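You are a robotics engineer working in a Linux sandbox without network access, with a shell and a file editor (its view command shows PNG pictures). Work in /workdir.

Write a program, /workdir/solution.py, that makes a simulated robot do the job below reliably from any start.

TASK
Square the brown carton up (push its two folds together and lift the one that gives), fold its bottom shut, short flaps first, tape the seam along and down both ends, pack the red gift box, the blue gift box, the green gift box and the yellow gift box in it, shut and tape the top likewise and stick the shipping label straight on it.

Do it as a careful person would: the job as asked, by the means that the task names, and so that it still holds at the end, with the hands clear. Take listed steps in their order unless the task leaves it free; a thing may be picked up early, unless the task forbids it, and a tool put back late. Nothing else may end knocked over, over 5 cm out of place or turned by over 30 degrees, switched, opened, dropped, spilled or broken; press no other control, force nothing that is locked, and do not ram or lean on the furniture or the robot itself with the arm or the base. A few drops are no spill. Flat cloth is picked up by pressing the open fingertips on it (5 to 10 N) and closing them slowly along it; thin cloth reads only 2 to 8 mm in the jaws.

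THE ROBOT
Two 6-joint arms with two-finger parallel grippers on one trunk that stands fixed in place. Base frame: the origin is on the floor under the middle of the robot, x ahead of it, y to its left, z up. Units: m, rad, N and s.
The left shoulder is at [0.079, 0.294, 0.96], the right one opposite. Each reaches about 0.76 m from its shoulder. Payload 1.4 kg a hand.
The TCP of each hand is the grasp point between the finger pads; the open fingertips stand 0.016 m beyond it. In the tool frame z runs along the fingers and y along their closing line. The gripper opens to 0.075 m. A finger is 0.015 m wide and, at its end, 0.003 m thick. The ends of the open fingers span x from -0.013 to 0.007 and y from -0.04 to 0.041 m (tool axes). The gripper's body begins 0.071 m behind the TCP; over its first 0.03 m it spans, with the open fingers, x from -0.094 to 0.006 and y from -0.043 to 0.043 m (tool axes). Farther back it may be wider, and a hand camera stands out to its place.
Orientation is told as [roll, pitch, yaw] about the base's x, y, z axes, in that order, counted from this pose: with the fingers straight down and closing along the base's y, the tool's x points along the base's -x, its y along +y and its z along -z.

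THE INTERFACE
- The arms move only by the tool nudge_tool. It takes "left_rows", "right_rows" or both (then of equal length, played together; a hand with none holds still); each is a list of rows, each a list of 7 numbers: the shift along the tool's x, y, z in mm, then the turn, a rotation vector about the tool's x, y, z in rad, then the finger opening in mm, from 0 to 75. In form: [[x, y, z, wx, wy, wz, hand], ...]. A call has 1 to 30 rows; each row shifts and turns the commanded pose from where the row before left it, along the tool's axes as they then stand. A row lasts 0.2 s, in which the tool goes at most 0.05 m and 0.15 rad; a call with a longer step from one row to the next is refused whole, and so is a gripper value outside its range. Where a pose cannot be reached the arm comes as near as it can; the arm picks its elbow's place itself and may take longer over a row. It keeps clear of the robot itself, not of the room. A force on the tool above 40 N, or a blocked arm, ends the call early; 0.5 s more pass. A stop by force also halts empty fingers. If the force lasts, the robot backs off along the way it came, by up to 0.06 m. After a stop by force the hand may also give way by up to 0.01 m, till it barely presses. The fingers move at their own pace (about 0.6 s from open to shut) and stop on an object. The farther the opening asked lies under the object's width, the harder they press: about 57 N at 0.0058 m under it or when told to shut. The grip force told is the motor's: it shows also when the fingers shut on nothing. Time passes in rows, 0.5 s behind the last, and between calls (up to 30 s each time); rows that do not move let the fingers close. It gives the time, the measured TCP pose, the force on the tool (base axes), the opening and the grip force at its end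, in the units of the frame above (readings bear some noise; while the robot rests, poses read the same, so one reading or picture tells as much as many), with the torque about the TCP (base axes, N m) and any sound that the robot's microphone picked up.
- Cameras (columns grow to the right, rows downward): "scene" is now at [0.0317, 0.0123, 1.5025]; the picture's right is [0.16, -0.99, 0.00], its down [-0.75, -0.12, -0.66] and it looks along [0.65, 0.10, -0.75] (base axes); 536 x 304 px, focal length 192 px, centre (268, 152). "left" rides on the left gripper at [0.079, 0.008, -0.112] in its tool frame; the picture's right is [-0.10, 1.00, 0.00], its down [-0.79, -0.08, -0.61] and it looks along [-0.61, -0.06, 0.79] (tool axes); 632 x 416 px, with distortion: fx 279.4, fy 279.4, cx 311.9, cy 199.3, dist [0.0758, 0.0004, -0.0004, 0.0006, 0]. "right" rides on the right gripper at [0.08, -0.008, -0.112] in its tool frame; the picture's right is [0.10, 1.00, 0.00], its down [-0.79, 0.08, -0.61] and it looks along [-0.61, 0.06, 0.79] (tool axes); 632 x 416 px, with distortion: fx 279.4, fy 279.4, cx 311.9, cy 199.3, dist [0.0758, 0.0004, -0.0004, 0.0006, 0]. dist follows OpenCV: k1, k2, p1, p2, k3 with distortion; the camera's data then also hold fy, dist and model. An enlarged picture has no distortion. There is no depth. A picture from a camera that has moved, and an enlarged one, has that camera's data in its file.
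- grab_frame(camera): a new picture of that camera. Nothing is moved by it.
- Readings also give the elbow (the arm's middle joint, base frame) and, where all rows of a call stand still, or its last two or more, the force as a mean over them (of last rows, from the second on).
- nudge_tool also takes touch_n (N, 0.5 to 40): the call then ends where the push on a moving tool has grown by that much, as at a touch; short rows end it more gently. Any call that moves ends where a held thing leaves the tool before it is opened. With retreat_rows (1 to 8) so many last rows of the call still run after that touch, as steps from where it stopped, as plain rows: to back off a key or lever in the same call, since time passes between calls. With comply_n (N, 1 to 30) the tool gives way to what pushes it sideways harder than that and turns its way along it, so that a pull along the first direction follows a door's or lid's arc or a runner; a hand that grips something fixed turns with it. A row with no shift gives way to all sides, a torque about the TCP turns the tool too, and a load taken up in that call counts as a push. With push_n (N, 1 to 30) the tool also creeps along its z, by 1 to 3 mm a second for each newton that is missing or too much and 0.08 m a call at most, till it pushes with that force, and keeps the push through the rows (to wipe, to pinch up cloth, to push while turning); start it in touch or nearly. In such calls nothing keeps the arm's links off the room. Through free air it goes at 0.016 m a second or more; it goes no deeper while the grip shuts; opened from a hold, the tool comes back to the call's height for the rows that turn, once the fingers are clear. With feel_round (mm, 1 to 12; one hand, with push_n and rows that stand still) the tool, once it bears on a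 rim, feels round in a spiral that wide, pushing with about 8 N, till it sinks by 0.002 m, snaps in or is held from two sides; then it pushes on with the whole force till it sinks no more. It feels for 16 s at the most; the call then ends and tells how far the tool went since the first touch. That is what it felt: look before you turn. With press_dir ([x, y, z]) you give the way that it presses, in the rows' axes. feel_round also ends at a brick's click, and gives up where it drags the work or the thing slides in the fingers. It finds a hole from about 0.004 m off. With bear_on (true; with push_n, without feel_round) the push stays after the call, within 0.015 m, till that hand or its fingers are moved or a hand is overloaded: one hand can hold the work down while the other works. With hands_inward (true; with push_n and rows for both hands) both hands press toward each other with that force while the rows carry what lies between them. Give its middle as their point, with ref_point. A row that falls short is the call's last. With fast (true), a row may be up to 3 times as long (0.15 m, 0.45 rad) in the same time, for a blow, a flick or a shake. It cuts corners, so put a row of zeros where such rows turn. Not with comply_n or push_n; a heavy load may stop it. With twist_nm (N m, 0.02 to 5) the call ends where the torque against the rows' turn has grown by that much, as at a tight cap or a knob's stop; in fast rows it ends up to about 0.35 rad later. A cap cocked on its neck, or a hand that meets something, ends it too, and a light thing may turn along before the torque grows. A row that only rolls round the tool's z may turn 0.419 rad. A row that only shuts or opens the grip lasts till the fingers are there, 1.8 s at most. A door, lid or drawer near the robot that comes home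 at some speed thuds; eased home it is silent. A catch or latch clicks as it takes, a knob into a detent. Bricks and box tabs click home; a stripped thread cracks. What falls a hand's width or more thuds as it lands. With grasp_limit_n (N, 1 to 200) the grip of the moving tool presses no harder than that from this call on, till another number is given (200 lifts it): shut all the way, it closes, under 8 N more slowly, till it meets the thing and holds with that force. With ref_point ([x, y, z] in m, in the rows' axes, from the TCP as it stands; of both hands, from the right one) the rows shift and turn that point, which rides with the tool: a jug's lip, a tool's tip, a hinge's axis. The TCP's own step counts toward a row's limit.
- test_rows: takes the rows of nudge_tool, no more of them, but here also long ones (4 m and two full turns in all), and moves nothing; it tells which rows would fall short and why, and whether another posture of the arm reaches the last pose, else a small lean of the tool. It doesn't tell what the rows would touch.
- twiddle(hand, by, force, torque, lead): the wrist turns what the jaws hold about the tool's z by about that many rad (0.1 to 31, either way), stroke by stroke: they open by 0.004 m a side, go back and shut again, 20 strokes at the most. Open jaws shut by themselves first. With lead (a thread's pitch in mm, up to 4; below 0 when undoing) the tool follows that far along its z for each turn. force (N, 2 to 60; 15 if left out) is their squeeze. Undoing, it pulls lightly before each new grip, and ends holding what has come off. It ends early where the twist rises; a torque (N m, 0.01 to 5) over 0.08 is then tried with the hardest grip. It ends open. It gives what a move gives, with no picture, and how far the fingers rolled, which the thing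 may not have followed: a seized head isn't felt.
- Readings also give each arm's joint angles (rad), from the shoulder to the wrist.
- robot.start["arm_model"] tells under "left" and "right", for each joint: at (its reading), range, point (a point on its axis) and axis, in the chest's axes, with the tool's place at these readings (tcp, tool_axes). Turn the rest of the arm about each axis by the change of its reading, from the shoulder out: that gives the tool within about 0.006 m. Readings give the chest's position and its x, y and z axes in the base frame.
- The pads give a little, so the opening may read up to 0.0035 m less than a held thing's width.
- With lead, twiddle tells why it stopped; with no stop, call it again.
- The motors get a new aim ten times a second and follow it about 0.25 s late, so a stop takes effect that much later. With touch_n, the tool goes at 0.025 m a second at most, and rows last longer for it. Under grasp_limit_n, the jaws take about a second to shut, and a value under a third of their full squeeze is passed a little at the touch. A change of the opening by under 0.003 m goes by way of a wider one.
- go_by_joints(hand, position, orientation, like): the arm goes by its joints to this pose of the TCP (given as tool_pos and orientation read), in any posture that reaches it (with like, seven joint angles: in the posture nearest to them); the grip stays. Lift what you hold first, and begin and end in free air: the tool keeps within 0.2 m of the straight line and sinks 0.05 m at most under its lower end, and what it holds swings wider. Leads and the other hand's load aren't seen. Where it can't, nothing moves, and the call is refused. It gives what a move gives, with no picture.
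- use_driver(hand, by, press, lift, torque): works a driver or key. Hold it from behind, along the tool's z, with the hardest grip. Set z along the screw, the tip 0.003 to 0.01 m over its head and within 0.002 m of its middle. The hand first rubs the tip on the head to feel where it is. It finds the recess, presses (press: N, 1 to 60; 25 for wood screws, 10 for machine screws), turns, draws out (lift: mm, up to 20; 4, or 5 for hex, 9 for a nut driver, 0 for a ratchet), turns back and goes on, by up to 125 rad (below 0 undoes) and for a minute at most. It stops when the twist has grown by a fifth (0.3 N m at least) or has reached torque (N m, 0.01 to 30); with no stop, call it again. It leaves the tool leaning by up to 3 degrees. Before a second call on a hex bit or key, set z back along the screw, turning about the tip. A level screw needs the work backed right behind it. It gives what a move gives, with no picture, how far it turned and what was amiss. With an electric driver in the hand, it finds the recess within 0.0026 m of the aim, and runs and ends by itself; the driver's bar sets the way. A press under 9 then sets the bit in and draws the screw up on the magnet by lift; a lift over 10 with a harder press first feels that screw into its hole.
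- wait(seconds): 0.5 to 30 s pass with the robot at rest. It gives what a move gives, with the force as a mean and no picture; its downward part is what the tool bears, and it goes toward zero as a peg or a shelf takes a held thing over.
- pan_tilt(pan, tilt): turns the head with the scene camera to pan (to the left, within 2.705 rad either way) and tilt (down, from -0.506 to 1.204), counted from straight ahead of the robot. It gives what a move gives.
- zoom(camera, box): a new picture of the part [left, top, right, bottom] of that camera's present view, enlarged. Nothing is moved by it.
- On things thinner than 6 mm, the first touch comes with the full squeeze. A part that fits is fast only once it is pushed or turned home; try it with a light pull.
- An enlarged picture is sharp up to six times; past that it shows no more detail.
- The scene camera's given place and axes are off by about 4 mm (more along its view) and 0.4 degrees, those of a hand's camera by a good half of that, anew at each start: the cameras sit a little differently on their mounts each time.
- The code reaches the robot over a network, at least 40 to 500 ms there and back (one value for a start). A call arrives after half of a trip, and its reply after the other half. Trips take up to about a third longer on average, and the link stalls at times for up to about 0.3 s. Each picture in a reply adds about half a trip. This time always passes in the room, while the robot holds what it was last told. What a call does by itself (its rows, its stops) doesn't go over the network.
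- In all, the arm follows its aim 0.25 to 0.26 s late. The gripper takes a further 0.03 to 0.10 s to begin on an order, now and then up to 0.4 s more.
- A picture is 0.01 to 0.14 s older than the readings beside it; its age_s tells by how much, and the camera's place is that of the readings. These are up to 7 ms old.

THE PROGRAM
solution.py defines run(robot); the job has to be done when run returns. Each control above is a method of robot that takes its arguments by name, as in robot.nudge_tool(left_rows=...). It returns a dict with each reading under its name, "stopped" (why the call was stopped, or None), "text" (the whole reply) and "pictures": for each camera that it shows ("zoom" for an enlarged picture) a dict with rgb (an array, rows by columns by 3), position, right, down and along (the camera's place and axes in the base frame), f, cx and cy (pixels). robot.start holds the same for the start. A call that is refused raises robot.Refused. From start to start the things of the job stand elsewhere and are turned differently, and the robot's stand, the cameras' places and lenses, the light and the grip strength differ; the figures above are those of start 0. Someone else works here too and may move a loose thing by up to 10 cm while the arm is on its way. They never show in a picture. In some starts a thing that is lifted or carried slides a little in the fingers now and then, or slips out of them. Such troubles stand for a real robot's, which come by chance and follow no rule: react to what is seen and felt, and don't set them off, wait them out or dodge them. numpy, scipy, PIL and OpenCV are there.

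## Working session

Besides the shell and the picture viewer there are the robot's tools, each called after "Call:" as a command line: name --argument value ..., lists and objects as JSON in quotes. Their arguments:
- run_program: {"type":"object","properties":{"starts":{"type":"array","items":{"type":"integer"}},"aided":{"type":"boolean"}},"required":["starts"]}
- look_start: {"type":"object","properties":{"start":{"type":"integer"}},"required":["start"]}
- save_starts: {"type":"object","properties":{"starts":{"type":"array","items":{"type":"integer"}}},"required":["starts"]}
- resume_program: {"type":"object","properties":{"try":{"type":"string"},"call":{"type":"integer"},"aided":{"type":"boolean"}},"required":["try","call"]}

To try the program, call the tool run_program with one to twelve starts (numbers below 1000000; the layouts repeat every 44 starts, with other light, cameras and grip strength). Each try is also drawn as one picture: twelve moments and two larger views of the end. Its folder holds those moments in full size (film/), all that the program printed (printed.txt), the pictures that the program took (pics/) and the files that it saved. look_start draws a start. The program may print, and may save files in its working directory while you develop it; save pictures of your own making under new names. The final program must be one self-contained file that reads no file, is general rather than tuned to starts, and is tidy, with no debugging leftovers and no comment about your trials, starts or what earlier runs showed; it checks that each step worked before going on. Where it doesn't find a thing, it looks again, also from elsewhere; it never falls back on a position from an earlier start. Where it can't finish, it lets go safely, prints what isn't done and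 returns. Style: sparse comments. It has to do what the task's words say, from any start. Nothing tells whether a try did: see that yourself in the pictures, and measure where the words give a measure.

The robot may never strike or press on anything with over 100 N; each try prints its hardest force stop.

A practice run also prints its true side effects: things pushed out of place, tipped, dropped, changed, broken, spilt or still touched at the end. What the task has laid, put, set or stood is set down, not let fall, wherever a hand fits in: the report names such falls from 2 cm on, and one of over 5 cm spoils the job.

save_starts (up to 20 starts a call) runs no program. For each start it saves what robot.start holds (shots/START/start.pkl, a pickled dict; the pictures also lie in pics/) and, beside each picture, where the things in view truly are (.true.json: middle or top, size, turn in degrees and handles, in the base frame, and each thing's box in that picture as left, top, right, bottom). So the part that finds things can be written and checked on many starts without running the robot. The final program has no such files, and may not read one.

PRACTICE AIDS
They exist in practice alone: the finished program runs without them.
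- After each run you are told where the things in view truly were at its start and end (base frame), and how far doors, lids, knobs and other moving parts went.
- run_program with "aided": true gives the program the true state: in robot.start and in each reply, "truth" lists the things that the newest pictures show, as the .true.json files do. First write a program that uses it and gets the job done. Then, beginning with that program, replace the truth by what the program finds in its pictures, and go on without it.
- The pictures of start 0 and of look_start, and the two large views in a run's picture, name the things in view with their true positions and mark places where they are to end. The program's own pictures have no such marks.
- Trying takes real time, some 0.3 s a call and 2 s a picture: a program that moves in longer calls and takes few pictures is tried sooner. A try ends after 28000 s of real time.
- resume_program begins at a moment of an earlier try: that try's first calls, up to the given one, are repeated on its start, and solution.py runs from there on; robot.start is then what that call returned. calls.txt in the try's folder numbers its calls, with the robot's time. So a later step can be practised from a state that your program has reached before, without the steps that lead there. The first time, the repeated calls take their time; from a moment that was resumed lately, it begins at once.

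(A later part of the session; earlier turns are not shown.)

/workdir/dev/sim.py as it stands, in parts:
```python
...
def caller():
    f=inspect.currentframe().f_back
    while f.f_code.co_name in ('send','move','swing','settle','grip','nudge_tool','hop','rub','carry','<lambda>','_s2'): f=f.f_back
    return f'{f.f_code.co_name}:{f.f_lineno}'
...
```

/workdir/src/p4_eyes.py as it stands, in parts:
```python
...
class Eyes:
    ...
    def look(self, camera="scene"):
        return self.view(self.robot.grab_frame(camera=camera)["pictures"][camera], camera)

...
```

Call:
run_program --starts '[150,151,152,153,155,156,157,159,160,161,163,164]'

```text
start 150: the program ran to its end; ended at 1174 s after 570 calls; force stops 0; side effects: none; picture: runs/079_start150/film.png
truly, at the start (base frame, m): brown carton middle [0.439, -0.081, 0.742], turned -66.0 degrees; red gift box middle [0.575, 0.373, 0.756], turned 149.0 degrees; brown carton inside top [0.403, -0.097, 0.818], turned -66.0 degrees; blue gift box middle [0.4, 0.245, 0.756], turned 33.0 degrees; green gift box middle [0.677, 0.068, 0.756], turned 125.0 degrees; yellow gift box middle [0.508, 0.123, 0.756], turned -36.0 degrees; brown carton left bottom flap middle [0.352, -0.081, 0.748], turned to 0.0 degrees (shut 90.0, open 0.0); brown carton front bottom flap middle [0.362, -0.115, 0.742], turned to 0.0 degrees (shut 90.0, open 0.0); brown carton back bottom flap middle [0.423, -0.252, 0.751], turned to 0.0 degrees (shut 90.0, open 0.0); brown carton left wall middle [0.425, -0.049, 0.748], turned to 2.0 degrees (shut 90.0, open 0.0); brown carton back wall middle [0.499, -0.219, 0.751], turned to 178.0 degrees (shut 90.0, open 0.0); brown carton left top flap middle [0.498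, -0.017, 0.748], turned to 0.0 degrees (shut 90.0, open 0.0); brown carton front top flap middle [0.516, -0.048, 0.742], turned to 0.0 degrees (shut 90.0, open 0.0); brown carton back top flap middle [0.576, -0.185, 0.751], turned to 0.0 degrees (shut 90.0, open 0.0)
truly, at the end (base frame, m): brown carton middle [0.369, 0.073, 0.787], turned 20.0 degrees; yellow gift box middle [0.413, 0.039, 0.762], turned 113.0 degrees; shipping label middle [0.401, -0.025, 0.835], turned -70.0 degrees
truly, parts that move: brown carton left bottom flap turns from 90 (shut) to 0 (open) degrees: 0 at the start, 0 to 135.8 on the way, 89.7 at the end; brown carton front bottom flap turns from 90 (shut) to 0 (open) degrees: 0 at the start, -0.8 to 90.3 on the way, 90 at the end; brown carton back bottom flap turns from 90 (shut) to 0 (open) degrees: 0 at the start, 0 to 90.3 on the way, 90 at the end; brown carton left wall turns from 90 (shut) to 0 (open) degrees: 2 at the start, 2 to 135 on the way, 87.4 at the end; brown carton back wall turns from 90 (shut) to 0 (open) degrees: 178 at the start, 45 to 178 on the way, 92.6 at the end; brown carton left top flap turns from 90 (shut) to 0 (open) degrees: 0 at the start, -2 to 113.3 on the way, 89.9 at the end; brown carton front top flap turns from 90 (shut) to 0 (open) degrees: 0 at the start, -2.2 to 90.3 on the way, 90.2 at the end; brown carton back top flap turns from 90 (shut) to 0 (open) degrees: 0 at the start, -1.5 to 90.3 on the way, 90.2 at the end
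The carton is packed, taped and labelled.

start 151: the program ran to its end; ended at 1160 s after 528 calls; force stops 0; side effects: none; picture: runs/079_start151/film.png
truly, at the start (base frame, m): brown carton middle [0.452, 0.032, 0.742], turned -59.0 degrees; red gift box middle [0.376, 0.362, 0.756], turned 80.0 degrees; brown carton inside top [0.418, 0.012, 0.818], turned -59.0 degrees; blue gift box middle [0.423, 0.517, 0.756], turned -86.0 degrees; green gift box middle [0.584, 0.3, 0.756], turned 147.0 degrees; yellow gift box middle [0.56, 0.471, 0.756], turned -171.0 degrees; shipping label middle [0.696, -0.289, 0.815], turned -84.0 degrees; brown carton left bottom flap middle [0.365, 0.021, 0.748], turned to 0.0 degrees (shut 90.0, open 0.0); brown carton front bottom flap middle [0.379, -0.011, 0.742], turned to 0.0 degrees (shut 90.0, open 0.0); brown carton left wall middle [0.434, 0.062, 0.748], turned to 2.0 degrees (shut 90.0, open 0.0); brown carton back bottom flap middle [0.456, -0.14, 0.751], turned to 0.0 degrees (shut 90.0, open 0.0); brown carton left top flap middle [0.502, 0.103, 0.748], turned to 0.0 degrees (shut 90.0, open 0.0); brown carton back wall middle [0.528, -0.097, 0.751], turned to 178.0 degrees (shut 90.0, open 0.0); brown carton front top flap middle [0.524, 0.074, 0.742], turned to 0.0 degrees (shut 90.0, open 0.0); brown carton back top flap middle [0.6, -0.055, 0.751], turned to 0.0 degrees (shut 90.0, open 0.0)
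truly, at the end (base frame, m): brown carton middle [0.378, 0.085, 0.787], turned 21.0 degrees; yellow gift box middle [0.423, 0.052, 0.762], turned 113.0 degrees; shipping label middle [0.416, -0.012, 0.835], turned -69.0 degrees; red tape gun middle [0.466, -0.43, 0.769], turned 10.0 degrees
truly, parts that move: brown carton left bottom flap turns from 90 (shut) to 0 (open) degrees: 0 at the start, 0 to 134.9 on the way, 89.7 at the end; brown carton front bottom flap turns from 90 (shut) to 0 (open) degrees: 0 at the start, -1.4 to 90.3 on the way, 90 at the end; brown carton left wall turns from 90 (shut) to 0 (open) degrees: 2 at the start, 2 to 135 on the way, 87.6 at the end; brown carton back bottom flap turns from 90 (shut) to 0 (open) degrees: 0 at the start, -1.2 to 90.3 on the way, 90 at the end; brown carton left top flap turns from 90 (shut) to 0 (open) degrees: 0 at the start, -2.3 to 116.2 on the way, 89.9 at the end; brown carton back wall turns from 90 (shut) to 0 (open) degrees: 178 at the start, 45 to 178 on the way, 92.4 at the end; brown carton front top flap turns from 90 (shut) to 0 (open) degrees: 0 at the start, -4.3 to 90.3 on the way, 90.2 at the end; brown carton back top flap turns from 90 (shut) to 0 (open) degrees: 0 at the start, -2.1 to 90.3 on the way, 90.2 at the end
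The carton is packed, taped and labelled.

start 152: the program ran to its end; ended at 1342 s after 593 calls; force stops 0; side effects: none; picture: runs/079_start152/film.png
truly, at the start (base frame, m): brown carton middle [0.365, 0.101, 0.742], turned -98.0 degrees; red gift box middle [0.591, 0.386, 0.756], turned 73.0 degrees; brown carton inside top [0.326, 0.107, 0.818], turned -98.0 degrees; blue gift box middle [0.355, 0.352, 0.756], turned 108.0 degrees; green gift box middle [0.586, 0.501, 0.756], turned 16.0 degrees; yellow gift box middle [0.592, 0.224, 0.756], turned 48.0 degrees; brown carton back bottom flap middle [0.262, -0.036, 0.751], turned to 0.0 degrees (shut 90.0, open 0.0); brown carton back wall middle [0.345, -0.047, 0.751], turned to 178.0 degrees (shut 90.0, open 0.0); brown carton front bottom flap middle [0.282, 0.113, 0.742], turned to 0.0 degrees (shut 90.0, open 0.0); brown carton back top flap middle [0.428, -0.058, 0.751], turned to 0.0 degrees (shut 90.0, open 0.0); brown carton left bottom flap middle [0.29, 0.147, 0.748], turned to 0.0 degrees (shut 90.0, open 0.0); brown carton left wall middle [0.369, 0.136, 0.748], turned to 2.0 degrees (shut 90.0, open 0.0); brown carton front top flap middle [0.448, 0.09, 0.742], turned to 0.0 degrees (shut 90.0, open 0.0); brown carton left top flap middle [0.449, 0.126, 0.748], turned to 0.0 degrees (shut 90.0, open 0.0); red tape gun middle [0.428, -0.267, 0.769], turned 12.0 degrees
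truly, at the end (base frame, m): brown carton middle [0.375, 0.083, 0.787], turned 21.0 degrees; yellow gift box middle [0.417, 0.053, 0.762], turned 113.0 degrees; shipping label middle [0.413, -0.013, 0.835], turned -68.0 degrees; red tape gun middle [0.423, -0.264, 0.769], turned 11.0 degrees
truly, parts that move: brown carton back bottom flap turns from 90 (shut) to 0 (open) degrees: 0 at the start, 0 to 90.3 on the way, 90 at the end; brown carton back wall turns from 90 (shut) to 0 (open) degrees: 178 at the start, 45 to 178 on the way, 92 at the end; brown carton front bottom flap turns from 90 (shut) to 0 (open) degrees: 0 at the start, 0 to 90.3 on the way, 90 at the end; brown carton back top flap turns from 90 (shut) to 0 (open) degrees: 0 at the start, -1.4 to 90.3 on the way, 90.3 at the end; brown carton left bottom flap turns from 90 (shut) to 0 (open) degrees: 0 at the start, 0 to 138.1 on the way, 89.7 at the end; brown carton left wall turns from 90 (shut) to 0 (open) degrees: 2 at the start, 2 to 135 on the way, 88 at the end; brown carton front top flap turns from 90 (shut) to 0 (open) degrees: 0 at the start, -1.9 to 90.3 on the way, 90.2 at the end; brown carton left top flap turns from 90 (shut) to 0 (open) degrees: 0 at the start, -2 to 121.1 on the way, 90 at the end
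The carton is packed, taped and labelled.

start 153: the program ran to its end; ended at 1164 s after 574 calls; force stops 0; side effects: none; picture: runs/079_start153/film.png
truly, at the start (base frame, m): brown carton middle [0.429, 0.089, 0.742], turned -78.0 degrees; red gift box middle [0.576, 0.278, 0.756], turned 131.0 degrees; brown carton inside top [0.39, 0.08, 0.818], turned -78.0 degrees; blue gift box middle [0.493, 0.464, 0.756], turned 111.0 degrees; green gift box middle [0.696, 0.013, 0.756], turned 160.0 degrees; yellow gift box middle [0.695, 0.312, 0.756], turned 105.0 degrees; shipping label middle [0.814, -0.167, 0.815], turned -109.0 degrees; brown carton back bottom flap middle [0.378, -0.075, 0.751], turned to 0.0 degrees (shut 90.0, open 0.0); brown carton front bottom flap middle [0.347, 0.071, 0.742], turned to 0.0 degrees (shut 90.0, open 0.0); brown carton left bottom flap middle [0.343, 0.107, 0.748], turned to 0.0 degrees (shut 90.0, open 0.0); brown carton back wall middle [0.46, -0.058, 0.751], turned to 178.0 degrees (shut 90.0, open 0.0); brown carton left wall middle [0.422, 0.123, 0.748], turned to 2.0 degrees (shut 90.0, open 0.0); brown carton back top flap middle [0.542, -0.041, 0.751], turned to 0.0 degrees (shut 90.0, open 0.0); brown carton front top flap middle [0.511, 0.106, 0.742], turned to 0.0 degrees (shut 90.0, open 0.0); brown carton left top flap middle [0.5, 0.139, 0.748], turned to 0.0 degrees (shut 90.0, open 0.0); red tape gun middle [0.535, -0.363, 0.769], turned 18.0 degrees
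truly, at the end (base frame, m): brown carton middle [0.383, 0.074, 0.787], turned 22.0 degrees; yellow gift box middle [0.425, 0.044, 0.762], turned -66.0 degrees; shipping label middle [0.424, -0.016, 0.835], turned -67.0 degrees
truly, parts that move: brown carton back bottom flap turns from 90 (shut) to 0 (open) degrees: 0 at the start, 0 to 90.3 on the way, 90 at the end; brown carton front bottom flap turns from 90 (shut) to 0 (open) degrees: 0 at the start, -3.4 to 90.3 on the way, 90 at the end; brown carton left bottom flap turns from 90 (shut) to 0 (open) degrees: 0 at the start, 0 to 129.2 on the way, 89.7 at the end; brown carton back wall turns from 90 (shut) to 0 (open) degrees: 178 at the start, 45 to 178 on the way, 91.7 at the end; brown carton left wall turns from 90 (shut) to 0 (open) degrees: 2 at the start, 2 to 135 on the way, 88.3 at the end; brown carton back top flap turns from 90 (shut) to 0 (open) degrees: 0 at the start, -2.1 to 90.3 on the way, 90.3 at the end; brown carton front top flap turns from 90 (shut) to 0 (open) degrees: 0 at the start, -2.7 to 90.3 on the way, 90.2 at the end; brown carton left top flap turns from 90 (shut) to 0 (open) degrees: 0 at the start, -2.7 to 122.1 on the way, 90 at the end
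The carton is packed, taped and labelled.

start 155: the program ran to its end; ended at 1319 s after 592 calls; force stops 0; side effects: none; picture: runs/079_start155/film.png
truly, at the start (base frame, m): brown carton middle [0.371, -0.129, 0.742], turned -82.0 degrees; red gift box middle [0.537, 0.136, 0.756], turned -3.0 degrees; brown carton inside top [0.332, -0.134, 0.818], turned -82.0 degrees; blue gift box middle [0.402, 0.199, 0.756], turned 7.0 degrees; green gift box middle [0.66, 0.025, 0.756], turned 110.0 degrees; yellow gift box middle [0.547, 0.29, 0.756], turned -43.0 degrees; brown carton left bottom flap middle [0.287, -0.105, 0.748], turned to 0.0 degrees (shut 90.0, open 0.0); brown carton front bottom flap middle [0.288, -0.14, 0.742], turned to 0.0 degrees (shut 90.0, open 0.0); brown carton left wall middle [0.366, -0.094, 0.748], turned to 2.0 degrees (shut 90.0, open 0.0); brown carton left top flap middle [0.446, -0.083, 0.748], turned to 0.0 degrees (shut 90.0, open 0.0); brown carton back bottom flap middle [0.309, -0.289, 0.751], turned to 0.0 degrees (shut 90.0, open 0.0); brown carton front top flap middle [0.454, -0.117, 0.742], turned to 0.0 degrees (shut 90.0, open 0.0); brown carton back wall middle [0.392, -0.277, 0.751], turned to 178.0 degrees (shut 90.0, open 0.0); brown carton back top flap middle [0.475, -0.266, 0.751], turned to 0.0 degrees (shut 90.0, open 0.0); red tape gun middle [0.521, -0.481, 0.769], turned 35.0 degrees
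truly, at the end (base frame, m): brown carton middle [0.369, 0.076, 0.787], turned 20.0 degrees; yellow gift box middle [0.409, 0.043, 0.762], turned 112.0 degrees; shipping label middle [0.406, -0.022, 0.835], turned -70.0 degrees
truly, parts that move: brown carton left bottom flap turns from 90 (shut) to 0 (open) degrees: 0 at the start, 0 to 133.1 on the way, 89.7 at the end; brown carton front bottom flap turns from 90 (shut) to 0 (open) degrees: 0 at the start, -0.7 to 90.2 on the way, 90 at the end; brown carton left wall turns from 90 (shut) to 0 (open) degrees: 2 at the start, 2 to 135 on the way, 87.9 at the end; brown carton left top flap turns from 90 (shut) to 0 (open) degrees: 0 at the start, -1.7 to 119.9 on the way, 89.9 at the end; brown carton back bottom flap turns from 90 (shut) to 0 (open) degrees: 0 at the start, 0 to 90.3 on the way, 90 at the end; brown carton front top flap turns from 90 (shut) to 0 (open) degrees: 0 at the start, -4 to 90.3 on the way, 90.2 at the end; brown carton back wall turns from 90 (shut) to 0 (open) degrees: 178 at the start, 45 to 178 on the way, 92.1 at the end; brown carton back top flap turns from 90 (shut) to 0 (open) degrees: 0 at the start, -1.5 to 90.3 on the way, 90.2 at the end
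The carton is packed, taped and labelled.

start 156: the program ran to its end; ended at 1299 s after 624 calls; force stops 0; side effects: none; picture: runs/079_start156/film.png
truly, at the start (base frame, m): brown carton middle [0.343, 0.076, 0.742], turned -88.0 degrees; red gift box middle [0.282, 0.348, 0.756], turned 31.0 degrees; brown carton inside top [0.304, 0.074, 0.818], turned -88.0 degrees; blue gift box middle [0.411, 0.33, 0.756], turned -80.0 degrees; green gift box middle [0.527, 0.327, 0.756], turned 85.0 degrees; yellow gift box middle [0.508, 0.469, 0.756], turned -39.0 degrees; shipping label middle [0.556, -0.144, 0.815], turned -122.0 degrees; brown carton front bottom flap middle [0.26, 0.073, 0.742], turned to 0.0 degrees (shut 90.0, open 0.0); brown carton left bottom flap middle [0.262, 0.108, 0.748], turned to 0.0 degrees (shut 90.0, open 0.0); brown carton back bottom flap middle [0.264, -0.077, 0.751], turned to 0.0 degrees (shut 90.0, open 0.0); brown carton left wall middle [0.342, 0.111, 0.748], turned to 2.0 degrees (shut 90.0, open 0.0); brown carton back wall middle [0.348, -0.074, 0.751], turned to 178.0 degrees (shut 90.0, open 0.0); brown carton front top flap middle [0.427, 0.078, 0.742], turned to 0.0 degrees (shut 90.0, open 0.0); brown carton left top flap middle [0.422, 0.113, 0.748], turned to 0.0 degrees (shut 90.0, open 0.0); brown carton back top flap middle [0.432, -0.072, 0.751], turned to 0.0 degrees (shut 90.0, open 0.0); label feeder middle [0.578, -0.158, 0.777], turned -122.0 degrees
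truly, at the end (base frame, m): brown carton middle [0.355, 0.156, 0.787], turned 21.0 degrees; yellow gift box middle [0.396, 0.124, 0.762], turned 111.0 degrees; shipping label middle [0.391, 0.06, 0.835], turned -68.0 degrees; brown carton front top flap middle [0.369, 0.121, 0.833], turned to 90.2 degrees (shut 90.0, open 0.0); red tape gun middle [0.462, -0.356, 0.769], turned 12.0 degrees; brown carton right top flap middle [0.453, 0.111, 0.829], turned to 89.9 degrees (shut 90.0, open 0.0)
truly, parts that move: brown carton front bottom flap turns from 90 (shut) to 0 (open) degrees: 0 at the start, -0.5 to 90.3 on the way, 90 at the end; brown carton left bottom flap turns from 90 (shut) to 0 (open) degrees: 0 at the start, 0 to 142.1 on the way, 89.7 at the end; brown carton back bottom flap turns from 90 (shut) to 0 (open) degrees: 0 at the start, -0.9 to 90.3 on the way, 90 at the end; brown carton left wall turns from 90 (shut) to 0 (open) degrees: 2 at the start, 2 to 135 on the way, 88.7 at the end; brown carton back wall turns from 90 (shut) to 0 (open) degrees: 178 at the start, 45 to 178 on the way, 91.3 at the end; brown carton front top flap turns from 90 (shut) to 0 (open) degrees: 0 at the start, -2.7 to 90.3 on the way, 90.2 at the end; brown carton left top flap turns from 90 (shut) to 0 (open) degrees: 0 at the start, -1.5 to 118.3 on the way, 89.9 at the end; brown carton back top flap turns from 90 (shut) to 0 (open) degrees: 0 at the start, -1.4 to 90.3 on the way, 90.2 at the end
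The carton is packed, taped and labelled.

start 157: the program ran to its end; ended at 1171 s after 556 calls; force stops 0; side effects: none; picture: runs/079_start157/film.png
truly, at the start (base frame, m): brown carton middle [0.424, 0.1, 0.742], turned -89.0 degrees; red gift box middle [0.478, 0.489, 0.756], turned 103.0 degrees; brown carton inside top [0.385, 0.099, 0.818], turned -89.0 degrees; blue gift box middle [0.37, 0.352, 0.756], turned 2.0 degrees; green gift box middle [0.334, 0.462, 0.756], turned -70.0 degrees; yellow gift box middle [0.644, 0.161, 0.756], turned -146.0 degrees; shipping label middle [0.68, -0.27, 0.815], turned -90.0 degrees; brown carton back bottom flap middle [0.344, -0.052, 0.751], turned to 0.0 degrees (shut 90.0, open 0.0); brown carton front bottom flap middle [0.341, 0.098, 0.742], turned to 0.0 degrees (shut 90.0, open 0.0); brown carton left bottom flap middle [0.344, 0.133, 0.748], turned to 0.0 degrees (shut 90.0, open 0.0); brown carton back wall middle [0.428, -0.05, 0.751], turned to 178.0 degrees (shut 90.0, open 0.0); brown carton left wall middle [0.424, 0.135, 0.748], turned to 2.0 degrees (shut 90.0, open 0.0); brown carton back top flap middle [0.512, -0.048, 0.751], turned to 0.0 degrees (shut 90.0, open 0.0); brown carton front top flap middle [0.508, 0.102, 0.742], turned to 0.0 degrees (shut 90.0, open 0.0); brown carton left top flap middle [0.504, 0.137, 0.748], turned to 0.0 degrees (shut 90.0, open 0.0)
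truly, at the end (base frame, m): brown carton middle [0.369, 0.074, 0.787], turned 21.0 degrees; yellow gift box middle [0.409, 0.041, 0.762], turned -69.0 degrees; shipping label middle [0.404, -0.024, 0.835], turned -69.0 degrees; red tape gun middle [0.483, -0.382, 0.769], turned 10.0 degrees
truly, parts that move: brown carton back bottom flap turns from 90 (shut) to 0 (open) degrees: 0 at the start, 0 to 90.3 on the way, 90 at the end; brown carton front bottom flap turns from 90 (shut) to 0 (open) degrees: 0 at the start, -0.4 to 90.3 on the way, 90 at the end; brown carton left bottom flap turns from 90 (shut) to 0 (open) degrees: 0 at the start, 0 to 138.7 on the way, 89.7 at the end; brown carton back wall turns from 90 (shut) to 0 (open) degrees: 178 at the start, 45 to 178 on the way, 89.5 at the end; brown carton left wall turns from 90 (shut) to 0 (open) degrees: 2 at the start, 2 to 135 on the way, 90.5 at the end; brown carton back top flap turns from 90 (shut) to 0 (open) degrees: 0 at the start, -1.5 to 90.3 on the way, 90.1 at the end; brown carton front top flap turns from 90 (shut) to 0 (open) degrees: 0 at the start, -3.2 to 90.3 on the way, 90.2 at the end; brown carton left top flap turns from 90 (shut) to 0 (open) degrees: 0 at the start, -3.2 to 122.2 on the way, 89.9 at the end
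The carton is packed, taped and labelled.

start 159: the program ran to its end; ended at 1251 s after 560 calls; force stops 0; side effects: none; picture: runs/079_start159/film.png
truly, at the start (base frame, m): brown carton middle [0.419, -0.026, 0.742], turned -88.0 degrees; red gift box middle [0.395, 0.196, 0.756], turned 49.0 degrees; brown carton inside top [0.379, -0.028, 0.818], turned -88.0 degrees; blue gift box middle [0.395, 0.357, 0.756], turned -80.0 degrees; green gift box middle [0.551, 0.203, 0.756], turned -69.0 degrees; yellow gift box middle [0.573, 0.392, 0.756], turned -58.0 degrees; shipping label middle [0.755, -0.225, 0.815], turned -82.0 degrees; brown carton left bottom flap middle [0.338, 0.006, 0.748], turned to 0.0 degrees (shut 90.0, open 0.0); brown carton front bottom flap middle [0.335, -0.029, 0.742], turned to 0.0 degrees (shut 90.0, open 0.0); brown carton back bottom flap middle [0.341, -0.179, 0.751], turned to 0.0 degrees (shut 90.0, open 0.0); brown carton left wall middle [0.418, 0.009, 0.748], turned to 2.0 degrees (shut 90.0, open 0.0); brown carton back wall middle [0.425, -0.176, 0.751], turned to 178.0 degrees (shut 90.0, open 0.0); brown carton left top flap middle [0.497, 0.012, 0.748], turned to 0.0 degrees (shut 90.0, open 0.0); brown carton front top flap middle [0.503, -0.023, 0.742], turned to 0.0 degrees (shut 90.0, open 0.0); brown carton back top flap middle [0.509, -0.172, 0.751], turned to 0.0 degrees (shut 90.0, open 0.0)
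truly, at the end (base frame, m): brown carton middle [0.373, 0.069, 0.787], turned 20.0 degrees; yellow gift box middle [0.41, 0.035, 0.762], turned 111.0 degrees; shipping label middle [0.407, -0.028, 0.835], turned -70.0 degrees
truly, parts that move: brown carton left bottom flap turns from 90 (shut) to 0 (open) degrees: 0 at the start, 0 to 136.1 on the way, 89.7 at the end; brown carton front bottom flap turns from 90 (shut) to 0 (open) degrees: 0 at the start, 0 to 90.3 on the way, 90 at the end; brown carton back bottom flap turns from 90 (shut) to 0 (open) degrees: 0 at the start, 0 to 90.3 on the way, 90 at the end; brown carton left wall turns from 90 (shut) to 0 (open) degrees: 2 at the start, 2 to 135 on the way, 90.6 at the end; brown carton back wall turns from 90 (shut) to 0 (open) degrees: 178 at the start, 45 to 178 on the way, 89.4 at the end; brown carton left top flap turns from 90 (shut) to 0 (open) degrees: 0 at the start, -1.8 to 116.4 on the way, 89.9 at the end; brown carton front top flap turns from 90 (shut) to 0 (open) degrees: 0 at the start, -3.4 to 90.3 on the way, 90.2 at the end; brown carton back top flap turns from 90 (shut) to 0 (open) degrees: 0 at the start, -2 to 90.3 on the way, 90.1 at the end
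The carton is packed, taped and labelled.

start 160: the program ran to its end; ended at 1277 s after 556 calls; force stops 0; side effects: none; picture: runs/079_start160/film.png
truly, at the start (base frame, m): brown carton middle [0.46, -0.015, 0.742], turned -90.0 degrees; red gift box middle [0.454, 0.347, 0.756], turned -78.0 degrees; brown carton inside top [0.42, -0.015, 0.818], turned -90.0 degrees; blue gift box middle [0.59, 0.294, 0.756], turned 148.0 degrees; green gift box middle [0.642, -0.042, 0.756], turned -53.0 degrees; yellow gift box middle [0.633, 0.133, 0.756], turned 23.0 degrees; shipping label middle [0.68, -0.37, 0.815], turned -90.0 degrees; brown carton back bottom flap middle [0.376, -0.165, 0.751], turned to 0.0 degrees (shut 90.0, open 0.0); brown carton front bottom flap middle [0.376, -0.015, 0.742], turned to 0.0 degrees (shut 90.0, open 0.0); brown carton left bottom flap middle [0.38, 0.02, 0.748], turned to 0.0 degrees (shut 90.0, open 0.0); brown carton back wall middle [0.46, -0.165, 0.751], turned to 178.0 degrees (shut 90.0, open 0.0); brown carton left wall middle [0.46, 0.02, 0.748], turned to 2.0 degrees (shut 90.0, open 0.0); brown carton back top flap middle [0.544, -0.165, 0.751], turned to 0.0 degrees (shut 90.0, open 0.0); brown carton front top flap middle [0.544, -0.015, 0.742], turned to 0.0 degrees (shut 90.0, open 0.0); brown carton left top flap middle [0.54, 0.02, 0.748], turned to 0.0 degrees (shut 90.0, open 0.0)
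truly, at the end (base frame, m): brown carton middle [0.369, 0.073, 0.787], turned 20.0 degrees; yellow gift box middle [0.408, 0.037, 0.762], turned -71.0 degrees; shipping label middle [0.405, -0.021, 0.835], turned -70.0 degrees
truly, parts that move: brown carton back bottom flap turns from 90 (shut) to 0 (open) degrees: 0 at the start, 0 to 90.3 on the way, 90 at the end; brown carton front bottom flap turns from 90 (shut) to 0 (open) degrees: 0 at the start, -0.4 to 90.3 on the way, 90 at the end; brown carton left bottom flap turns from 90 (shut) to 0 (open) degrees: 0 at the start, 0 to 133.2 on the way, 89.7 at the end; brown carton back wall turns from 90 (shut) to 0 (open) degrees: 178 at the start, 45 to 178 on the way, 92 at the end; brown carton left wall turns from 90 (shut) to 0 (open) degrees: 2 at the start, 2 to 135 on the way, 88 at the end; brown carton back top flap turns from 90 (shut) to 0 (open) degrees: 0 at the start, -1.4 to 90.3 on the way, 90.2 at the end; brown carton front top flap turns from 90 (shut) to 0 (open) degrees: 0 at the start, -1.8 to 90.3 on the way, 90.2 at the end; brown carton left top flap turns from 90 (shut) to 0 (open) degrees: 0 at the start, -2.7 to 119.1 on the way, 89.9 at the end
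The carton is packed, taped and labelled.

start 161: the program ran to its end; ended at 1421 s after 601 calls; force stops 0; side effects: none; picture: runs/079_start161/film.png
truly, at the start (base frame, m): brown carton middle [0.275, 0.179, 0.742], turned -79.0 degrees; red gift box middle [0.274, 0.388, 0.756], turned 22.0 degrees; brown carton inside top [0.236, 0.171, 0.818], turned -79.0 degrees; blue gift box middle [0.349, 0.545, 0.756], turned 74.0 degrees; green gift box middle [0.545, 0.265, 0.756], turned 138.0 degrees; yellow gift box middle [0.515, 0.381, 0.756], turned -115.0 degrees; shipping label middle [0.676, -0.209, 0.815], turned -112.0 degrees; brown carton back wall middle [0.304, 0.032, 0.751], turned to 178.0 degrees (shut 90.0, open 0.0); brown carton back bottom flap middle [0.222, 0.015, 0.751], turned to 0.0 degrees (shut 90.0, open 0.0); brown carton back top flap middle [0.386, 0.048, 0.751], turned to 0.0 degrees (shut 90.0, open 0.0); brown carton front bottom flap middle [0.192, 0.162, 0.742], turned to 0.0 degrees (shut 90.0, open 0.0); brown carton left top flap middle [0.346, 0.229, 0.748], turned to 0.0 degrees (shut 90.0, open 0.0); brown carton left wall middle [0.268, 0.213, 0.748], turned to 2.0 degrees (shut 90.0, open 0.0); brown carton left bottom flap middle [0.189, 0.198, 0.748], turned to 0.0 degrees (shut 90.0, open 0.0); brown carton front top flap middle [0.357, 0.195, 0.742], turned to 0.0 degrees (shut 90.0, open 0.0); red tape gun middle [0.401, -0.224, 0.769], turned 16.0 degrees
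truly, at the end (base frame, m): brown carton middle [0.373, 0.08, 0.787], turned 20.0 degrees; yellow gift box middle [0.415, 0.046, 0.762], turned 112.0 degrees; shipping label middle [0.41, -0.013, 0.835], turned -70.0 degrees; red tape gun middle [0.402, -0.22, 0.769], turned 15.0 degrees
truly, parts that move: brown carton back wall turns from 90 (shut) to 0 (open) degrees: 178 at the start, 45 to 178 on the way, 91.6 at the end; brown carton back bottom flap turns from 90 (shut) to 0 (open) degrees: 0 at the start, 0 to 90.3 on the way, 90 at the end; brown carton back top flap turns from 90 (shut) to 0 (open) degrees: 0 at the start, -1.7 to 90.3 on the way, 90.3 at the end; brown carton front bottom flap turns from 90 (shut) to 0 (open) degrees: 0 at the start, -0.4 to 90.3 on the way, 90 at the end; brown carton left top flap turns from 90 (shut) to 0 (open) degrees: 0 at the start, -2.5 to 119.5 on the way, 90 at the end; brown carton left wall turns from 90 (shut) to 0 (open) degrees: 2 at the start, 2 to 135 on the way, 88.4 at the end; brown carton left bottom flap turns from 90 (shut) to 0 (open) degrees: 0 at the start, 0 to 136.3 on the way, 89.7 at the end; brown carton front top flap turns from 90 (shut) to 0 (open) degrees: 0 at the start, -3.5 to 90.3 on the way, 90.2 at the end
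The carton is packed, taped and labelled.

start 163: the program ran to its end; ended at 1001 s after 549 calls; force stops 0; side effects: none; picture: runs/079_start163/film.png
truly, at the start (base frame, m): brown carton middle [0.334, -0.053, 0.742], turned -86.0 degrees; red gift box middle [0.536, -0.063, 0.756], turned -23.0 degrees; brown carton inside top [0.294, -0.056, 0.818], turned -86.0 degrees; blue gift box middle [0.541, 0.184, 0.756], turned 38.0 degrees; green gift box middle [0.462, 0.348, 0.756], turned -126.0 degrees; yellow gift box middle [0.4, 0.182, 0.756], turned 161.0 degrees; shipping label middle [0.62, -0.345, 0.815], turned -73.0 degrees; brown carton back bottom flap middle [0.262, -0.209, 0.751], turned to 0.0 degrees (shut 90.0, open 0.0); brown carton back wall middle [0.345, -0.202, 0.751], turned to 178.0 degrees (shut 90.0, open 0.0); brown carton front bottom flap middle [0.25, -0.059, 0.742], turned to 0.0 degrees (shut 90.0, open 0.0); brown carton left bottom flap middle [0.251, -0.024, 0.748], turned to 0.0 degrees (shut 90.0, open 0.0); brown carton left wall middle [0.331, -0.018, 0.748], turned to 2.0 degrees (shut 90.0, open 0.0); brown carton back top flap middle [0.429, -0.196, 0.751], turned to 0.0 degrees (shut 90.0, open 0.0); brown carton front top flap middle [0.417, -0.046, 0.742], turned to 0.0 degrees (shut 90.0, open 0.0); brown carton left top flap middle [0.411, -0.012, 0.748], turned to 0.0 degrees (shut 90.0, open 0.0); red tape gun middle [0.406, -0.508, 0.769], turned -1.0 degrees
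truly, at the end (base frame, m): brown carton middle [0.301, 0.052, 0.787], turned 89.0 degrees; red gift box middle [0.357, 0.456, 0.756], turned -90.0 degrees; blue gift box middle [0.27, 0.457, 0.756], turned 89.0 degrees; green gift box middle [0.462, 0.348, 0.756], turned -126.0 degrees; yellow gift box middle [0.526, 0.431, 0.756], turned 30.0 degrees; shipping label middle [0.62, -0.345, 0.815], turned -73.0 degrees; brown carton right top flap middle [0.38, 0.166, 0.867], turned to -0.0 degrees (shut 90.0, open 0.0); brown carton right wall middle [0.38, 0.166, 0.788], turned to 87.4 degrees (shut 90.0, open 0.0); brown carton front top flap middle [0.302, 0.052, 0.871], turned to 1.5 degrees (shut 90.0, open 0.0); brown carton left top flap middle [0.376, -0.058, 0.867], turned to 0.1 degrees (shut 90.0, open 0.0); red tape gun middle [0.411, -0.51, 0.769], turned -1.0 degrees; brown carton back top flap middle [0.454, 0.056, 0.871], turned to 0.4 degrees (shut 90.0, open 0.0)
truly, parts that move: brown carton back bottom flap turns from 90 (shut) to 0 (open) degrees: 0 at the start, 0 to 90.3 on the way, 89.9 at the end; brown carton back wall turns from 90 (shut) to 0 (open) degrees: 178 at the start, 45 to 178 on the way, 92.6 at the end; brown carton front bottom flap turns from 90 (shut) to 0 (open) degrees: 0 at the start, -1.4 to 90.3 on the way, 90.2 at the end; brown carton left bottom flap turns from 90 (shut) to 0 (open) degrees: 0 at the start, 0 to 137.5 on the way, 89.9 at the end; brown carton left wall turns from 90 (shut) to 0 (open) degrees: 2 at the start, 2 to 135 on the way, 87.4 at the end; brown carton back top flap turns from 90 (shut) to 0 (open) degrees: 0 at the start, -1.3 to 1.4 on the way, 0.4 at the end; brown carton front top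 flap turns from 90 (shut) to 0 (open) degrees: 0 at the start, -3.5 to 4.3 on the way, 1.5 at the end; brown carton left top flap turns from 90 (shut) to 0 (open) degrees: 0 at the start, 0 to 0.1 on the way, 0.1 at the end
Could not pack the red gift box: the red gift box does not go into the carton.
Could not pack the red gift box: the red gift box does not go into the carton.
Could not pack the red gift box: the red gift box does not go into the carton.
Could not pack the red gift box: the red gift box does not go into the carton.
Not done: pack the red gift box; pack the blue gift box; pack the green gift box; pack the yellow gift box; fold the top's short flaps; turn the top's seam toward the robot; fold the top's long flaps; tape the top; lay the tape gun down after the top; lay the label on; press the label down; put the tape gun back

start 164: the program ran to its end; ended at 1152 s after 568 calls; force stops 0; side effects: none; picture: runs/079_start164/film.png
truly, at the start (base frame, m): brown carton middle [0.52, 0.079, 0.742], turned -94.0 degrees; red gift box middle [0.387, 0.299, 0.756], turned 154.0 degrees; brown carton inside top [0.481, 0.081, 0.818], turned -94.0 degrees; blue gift box middle [0.418, 0.451, 0.756], turned -71.0 degrees; green gift box middle [0.598, 0.316, 0.756], turned 116.0 degrees; yellow gift box middle [0.596, 0.434, 0.756], turned -67.0 degrees; shipping label middle [0.711, -0.26, 0.815], turned -106.0 degrees; brown carton back bottom flap middle [0.427, -0.065, 0.751], turned to 0.0 degrees (shut 90.0, open 0.0); brown carton right bottom flap middle [0.429, -0.101, 0.744], turned to -0.0 degrees (shut 90.0, open 0.0); brown carton front bottom flap middle [0.437, 0.084, 0.742], turned to 0.0 degrees (shut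 90.0, open 0.0); brown carton back wall middle [0.511, -0.071, 0.751], turned to 178.0 degrees (shut 90.0, open 0.0); brown carton left bottom flap middle [0.443, 0.119, 0.748], turned to 0.0 degrees (shut 90.0, open 0.0); brown carton left wall middle [0.522, 0.114, 0.748], turned to 2.0 degrees (shut 90.0, open 0.0); brown carton back top flap middle [0.595, -0.076, 0.751], turned to 0.0 degrees (shut 90.0, open 0.0); brown carton front top flap middle [0.604, 0.074, 0.742], turned to 0.0 degrees (shut 90.0, open 0.0); brown carton left top flap middle [0.602, 0.109, 0.748], turned to 0.0 degrees (shut 90.0, open 0.0)
truly, at the end (base frame, m): brown carton middle [0.371, 0.069, 0.787], turned 21.0 degrees; yellow gift box middle [0.412, 0.035, 0.762], turned -68.0 degrees; shipping label middle [0.412, -0.029, 0.835], turned -69.0 degrees; red tape gun middle [0.483, -0.362, 0.769], turned 14.0 degrees
truly, parts that move: brown carton back bottom flap turns from 90 (shut) to 0 (open) degrees: 0 at the start, 0 to 90.3 on the way, 90 at the end; brown carton right bottom flap turns from 90 (shut) to 0 (open) degrees: -0 at the start, -0 to 134.3 on the way, 89.7 at the end; brown carton front bottom flap turns from 90 (shut) to 0 (open) degrees: 0 at the start, -0.4 to 90.3 on the way, 90 at the end; brown carton back wall turns from 90 (shut) to 0 (open) degrees: 178 at the start, 45 to 178 on the way, 90.7 at the end; brown carton left bottom flap turns from 90 (shut) to 0 (open) degrees: 0 at the start, 0 to 135.9 on the way, 89.7 at the end; brown carton left wall turns from 90 (shut) to 0 (open) degrees: 2 at the start, 2 to 135 on the way, 89.3 at the end; brown carton back top flap turns from 90 (shut) to 0 (open) degrees: 0 at the start, -1.3 to 90.3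 on the way, 90.2 at the end; brown carton front top flap turns from 90 (shut) to 0 (open) degrees: 0 at the start, -2 to 90.3 on the way, 90.2 at the end
The carton is packed, taped and labelled.
```

```bash
cd /workdir && cat src/p6_gifts.py; tail -150 runs/079_start163/calls.txt | awk '{printf "%s ",$4}' | sed 's/nudge_tool/N/g; s/zoom/z/g; s/grab_frame/g/g' 
```

```text
# ---------------------------------------------------------------- gift boxes

def hold_of(pitch, along=0.0, roll=0.0, flip=0):
    return pose(R=rot(Z, flip)) @ tip([along, 0, 0.003], rot(X, roll) @ rot(Y, pitch) @ DOWN)


def propped(T):
    return T[2, 3] > TABLE + 0.026


# Pitch and place of the hold, and the berth along and across the carton, that leave room for the hand and its camera.
BERTHS = {"red": ((-20, -0.012), 0.063, 1), "blue": ((-20, -0.012), 0.063, -1),
          "green": ((5, 0.02), -0.032, 1), "yellow": ((5, 0.02), -0.032, -1)}
HOLDS = sorted(itertools.product(range(-40, 41, 10), (0, -0.018, 0.018), (0, -8, 8, -15, 15), (0, 180)),
               key=lambda h: abs(h[0] + 8) + 1500 * abs(h[1]) + 4 * abs(h[2]))
FINGER_ROOM = grid((-0.045, 0.045), (-0.06, 0.06), count=6)
CARRY = TABLE + 0.085


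class Packer(Bench):
    def fits_hand(self, hand, colour, jaw=75, overhang=0.0):
        if self.left.margin(hand, shifted(hand, 0.05 * Z + 0.01 * unit(hand[:3, 3] - SHOULDER["left"]))) < 0.05:
            return False
        spheres = arm_balls("left", hand, jaw)
        return (min(spheres[:, 2] - spheres[:, 3]) > TABLE + 0.002 and max(spheres[:, 1] + spheres[:, 3]) < self.wall + overhang
                and room(spheres, self.things(colour) + self.carton()[1:]) > 0.002)

    def packing_hold(self, colour, T):
        holds = ((*BERTHS[colour][0], roll, flip) for roll in (0, -6, 6) for flip in (0, 180))
        return next((hold for hold in holds if self.fits_hand(T @ hold_of(*hold), colour)), None)

    def ready(self, colour, T):
        return not propped(T) and apply(T, GIFT_BLOCK)[:, 1].min() > self.place[1, 3] + 0.28 and self.packing_hold(colour, T) is not None

    def free_spots(self, colour):
        """Places at the left of the table where a gift box may wait, the outermost first."""
        xs = np.arange(max(0.28, self.front + 0.06), 0.55, 0.015)
        ys = np.arange(min(0.52, self.wall - 0.075), self.place[1, 3] + 0.31, -0.015)
        others = self.things(colour) + self.carton()
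        fingers = [apply(T, FINGER_ROOM) for c, T in self.gifts.items() if c != colour]
        spots = sorted(itertools.product(xs, ys, (0, -30, -60, -90)), key=lambda s: -abs(s[0] - xs.mean()) - 0.7 * s[1] - s[2] / 2000)
        for x, y, yaw in spots:
            T = level(x, y, TABLE + GIFT[2] / 2, yaw)
            if (room(apply(T, FINGER_ROOM), others) > 0.008 and all(room(f, [apply(T, GIFT_BLOCK)]) > 0.004 for f in fingers)
                    and all(self.ready(colour, slid(T, d)) for d in ((0.008, 0.008, 0), (0, -0.008, 0)))):
                yield T

    def shifting_hold(self, colour, T, spot=None):
        return next((hold for overhang in (0, 0.025) for hold in HOLDS if self.fits_hand(T @ hold_of(*hold), colour, 75, overhang)
                     and (spot is None or self.fits_hand(spot @ hold_of(*hold[:2]), colour))), None)

    def travel_height(self):
        return TABLE + 0.12 if self.box is None else np.max(self.carton(), (0, 1))[2] + 0.075

    def pick(self, colour, choose):
        """Takes a gift box up with the hold that choose gives for it. Gives that hold, or None."""
        T, arm = self.gifts[colour], self.left
        if (hold := choose(T)) is None:
            return None
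        self.hop(self.travel_height(), left=arm.eased(shifted(T @ hold_of(*hold), 0.07 * Z), 0.03), jaw=75, rest=2, grasp_limit_n=200)
        seen = gift_near(self.eyes.look("left"), colour, T)
        seen = self.find_gift(colour) if seen is None else seen
        seen = self.gifts[colour] = min(seen, seen @ pose(R=rot(Z, 180)), key=lambda way: apart(way, T)[1])
        hand = seen @ hold_of(*hold)
        if not within(seen, T, 0.018, 8) or apart(arm.goal, hand)[0] > 0.1:
            return None
        self.move(left=shifted(hand, 0.03 * Z), speed=0.08, exact=True)
        self.settle("left")
        self.move(left=hand, speed=0.04, exact=True)
        self.picked_at = hand
        if arm.miss[2] < 0.006:
            self.grip("left", 0, grasp_limit_n=35)
        if not self.holds_gift():
            self.grip("left", 75, grasp_limit_n=200)
        self.move(left=arm.eased(raised(hand, CARRY), 0.03), speed=0.08)
        return hold if self.holds_gift() else None

    def holds_gift(self):
        return self.left.jaw < 48 < self.left.width < 62

    def put(self, hand, tolerance=np.inf):
        self.move(left=hand, speed=0.04)
        if self.left.miss[2] > tolerance:
            raise Trouble("something lies where the gift box was to go")
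        self.move(left=shifted(hand, -0.002 * Z), speed=0.02, push={"left": -2 * Z}, rest=2)
        self.move(left=raised(hand, self.left.at[2, 3]), exact=True)
        self.open_slowly("left", (50, 54, 58, 62, 68, 75))
        self.move(left=shifted(hand, 0.04 * Z), speed=0.06, grasp_limit_n=200)

    def shift(self, colour):
        """Sets a gift box on a free spot. Tells whether there was a way to try."""
        for spot in itertools.islice(self.free_spots(colour), 0, 24, 4):
            if apart(spot, self.gifts[colour])[0] < 0.025 and self.ready(colour, self.gifts[colour]):
                break
            if self.shifting_hold(colour, self.gifts[colour], spot):
                hold = self.pick(colour, lambda T: self.shifting_hold(colour, T, spot))
                if hold:
                    hand = spot @ hold_of(*hold[:2])
                    self.hop(self.travel_height(), left=raised(hand, CARRY), speed=0.12)
                    if self.holds_gift():
                        self.put(hand, 0.015)
                        self.gifts[colour] = spot
                return True
        return False

    def pull(self, colour):
        """Draws a gift box nearer with the fingers hooked over its far edge, or as near to that as they reach. Tells whether there was a way to try."""
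        T, others = self.gifts[colour], self.things(colour) + self.carton()
        x, y, _ = T[:3, 3] - SHOULDER["left"]
        if np.hypot(x, y) < 0.48 or self.shifting_hold(colour, T):
            return False
        heading = deg(np.arctan2(y, x))
        twist = wrap(heading - yaw_of(T), 180)
        away = vec(cos(heading), sin(heading), 0)
        edge = max(apply(T, GIFT / 2 * [(1, 0, 1), (-1, 0, 1), (0, 1, 1), (0, -1, 1)]), key=lambda p: unit((p - T[:3, 3])[:2]) @ away[:2])
        hooks = (pose(edge - short * (away + Z / 4), rot(Z, heading) @ rot(Y, -lean)) @ tip([0.005 if spin else 0.01, 0, -0.016], rot(Z, spin) @ DOWN)
                 for short in (0, 0.007, 0.015, 0.025, 0.04, 0.055) for lean in range(30, 71, 5) for spin in (0, -90, 90))
        hook = next((H for H in hooks if self.fits_hand(H, colour, 0, 0.02) and self.left.margin(H @ pose(0.008 * Z)) > 0.03), None)
        for length, aside in itertools.product((0.14, 0.1, 0.07, 0.04), np.sign(twist) * vec(15, 0, 35, -20) if hook is not None else ()):
            way = [-s * length * vec(cos(heading + aside), sin(heading + aside), 0) for s in np.linspace(0.25, 1, 4)]
            if self.left.margin(shifted(hook, way[-1])) > 0.03 and all(
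                    room(apply(T, FINGER_ROOM * [0.9, 0.5, 1]) + d, others) > 0.008 and self.fits_hand(shifted(hook, d), colour, 0, 0.02) for d in way):
                self.hop(self.travel_height(), left=shifted(hook, 0.03 * Z), jaw=0, exact=True)
                self.move(left=hook, speed=0.03, exact=True)
                self.move(left=[shifted(hook, d) for d in way], speed=0.04, push={"left": -Z})
                self.gifts[colour] = shifted(T, way[-1])
                self.park("left")
                return True
        return False

    def clear_gifts(self):
        for _ in range(16):
            self.update_gifts()
            order = sorted(self.gifts, key=lambda c: (not propped(self.gifts[c]), -self.gifts[c][1, 3]))
            waiting = [c for c in order if not self.ready(c, self.gifts[c])]
            in_the_way = (c for c in order if c not in waiting and any(
                apart(self.gifts[c], self.gifts[w])[0] < 0.14 or self.shifting_hold(w, self.gifts[w]) for w in waiting))
            if not (any(map(self.shift, waiting)) or any(map(self.pull, waiting)) or any(map(self.shift, in_the_way))):
                return

    def floor(self):
        return level(*self.box[:2, 3], TABLE + 2 * BOARD + GIFT[2] / 2, wrap(yaw_of(self.box) + 90, 180) - 90)

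    def stow(self, colour, hold):
        """Sets the held gift box down in its berth. Tells whether it was held that far and stayed there."""
        _, along, wall = BERTHS[colour]
        hand = lambda share, up: self.floor() @ pose([along, share * wall * 0.04, up], rot(X, share * wall * 12)) @ hold_of(*hold[:2])
        over, between = (self.left.eased(hand(0, up), 0.05) for up in (0.19, 0.12))
        self.left.bear(1.5)
        self.hop(self.travel_height(), left=over, speed=0.15, exact=True)
        self.confirm_box()
        if self.holds_gift():
            self.move(left=[between, hand(0.3, 0.08)], speed=0.06)
        for share in (1, 1.12, 1.24) if self.holds_gift() else ():
            self.move(left=hand(share, 0.048), speed=0.04, exact=True)
            self.move(left=hand(share, 0.008), speed=0.03, exact=True)
            if self.left.miss[2] < 0.009:
                break
        self.left.bear()
        if set_down := self.holds_gift():
            self.open_slowly("left", (50, 54, 58, 62))
            self.move(left=self.left.goal @ pose(-0.03 * Z), speed=0.04)
            self.move(left=[hand(0.3, 0.065), between], jaw=40)
            if self.holds_gift():
                raise Trouble(f"the {colour} gift box stays in the fingers")
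        self.hop(self.travel_height(), left=over, jaw=75, grasp_limit_n=200)
        return set_down

    def fell_inside(self, colour):
        """Whether a gift box that has slipped out of the fingers is in the carton. The table is searched first."""
        self.park()
        with contextlib.suppress(Trouble):
            return bool(np.all(abs(apply(inv(self.box), self.find_gift(colour)[:3, 3])[:2]) < HALF))
        self.hop(self.travel_height(), left=self.left.eased(self.floor() @ tip([0, 0, 0.19], DOWN)), jaw=75, rest=2)
        view = self.eyes.look("left")
        inside = view.cover([apply(self.box, block((-0.105, -0.07, -0.02), (0.105, 0.07, 0.02)))])
        return np.sum(view.tint("whole faint " + colour) & inside) > 300

    def pack(self, colour):
        for _ in range(6):
            self.update_gifts()
            self.find_box()
            if not self.packing_hold(colour, self.gifts[colour]) or any(map(propped, self.gifts.values())):
                self.clear_gifts()
            hold = self.pick(colour, lambda T: self.packing_hold(colour, T))
            if hold and (self.stow(colour, hold) or self.fell_inside(colour)):
                del self.gifts[colour]
                return
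        raise Trouble(f"the {colour} gift box does not go into the carton")
N g N z z z z z N g N z z z z z N g N z z z z z N g N z z z z z N g N z z z z z N g N N N N z z z z z z N g N z z z z z N g N z z z z z N g N z z z z z N g N z z z z z N g N z z z z z N g N N N N z z z z z z N g N z z z z z N g N z z z z z N g N z z z z z N g N z z z z z N g N z z z z z N g N N N N 
```

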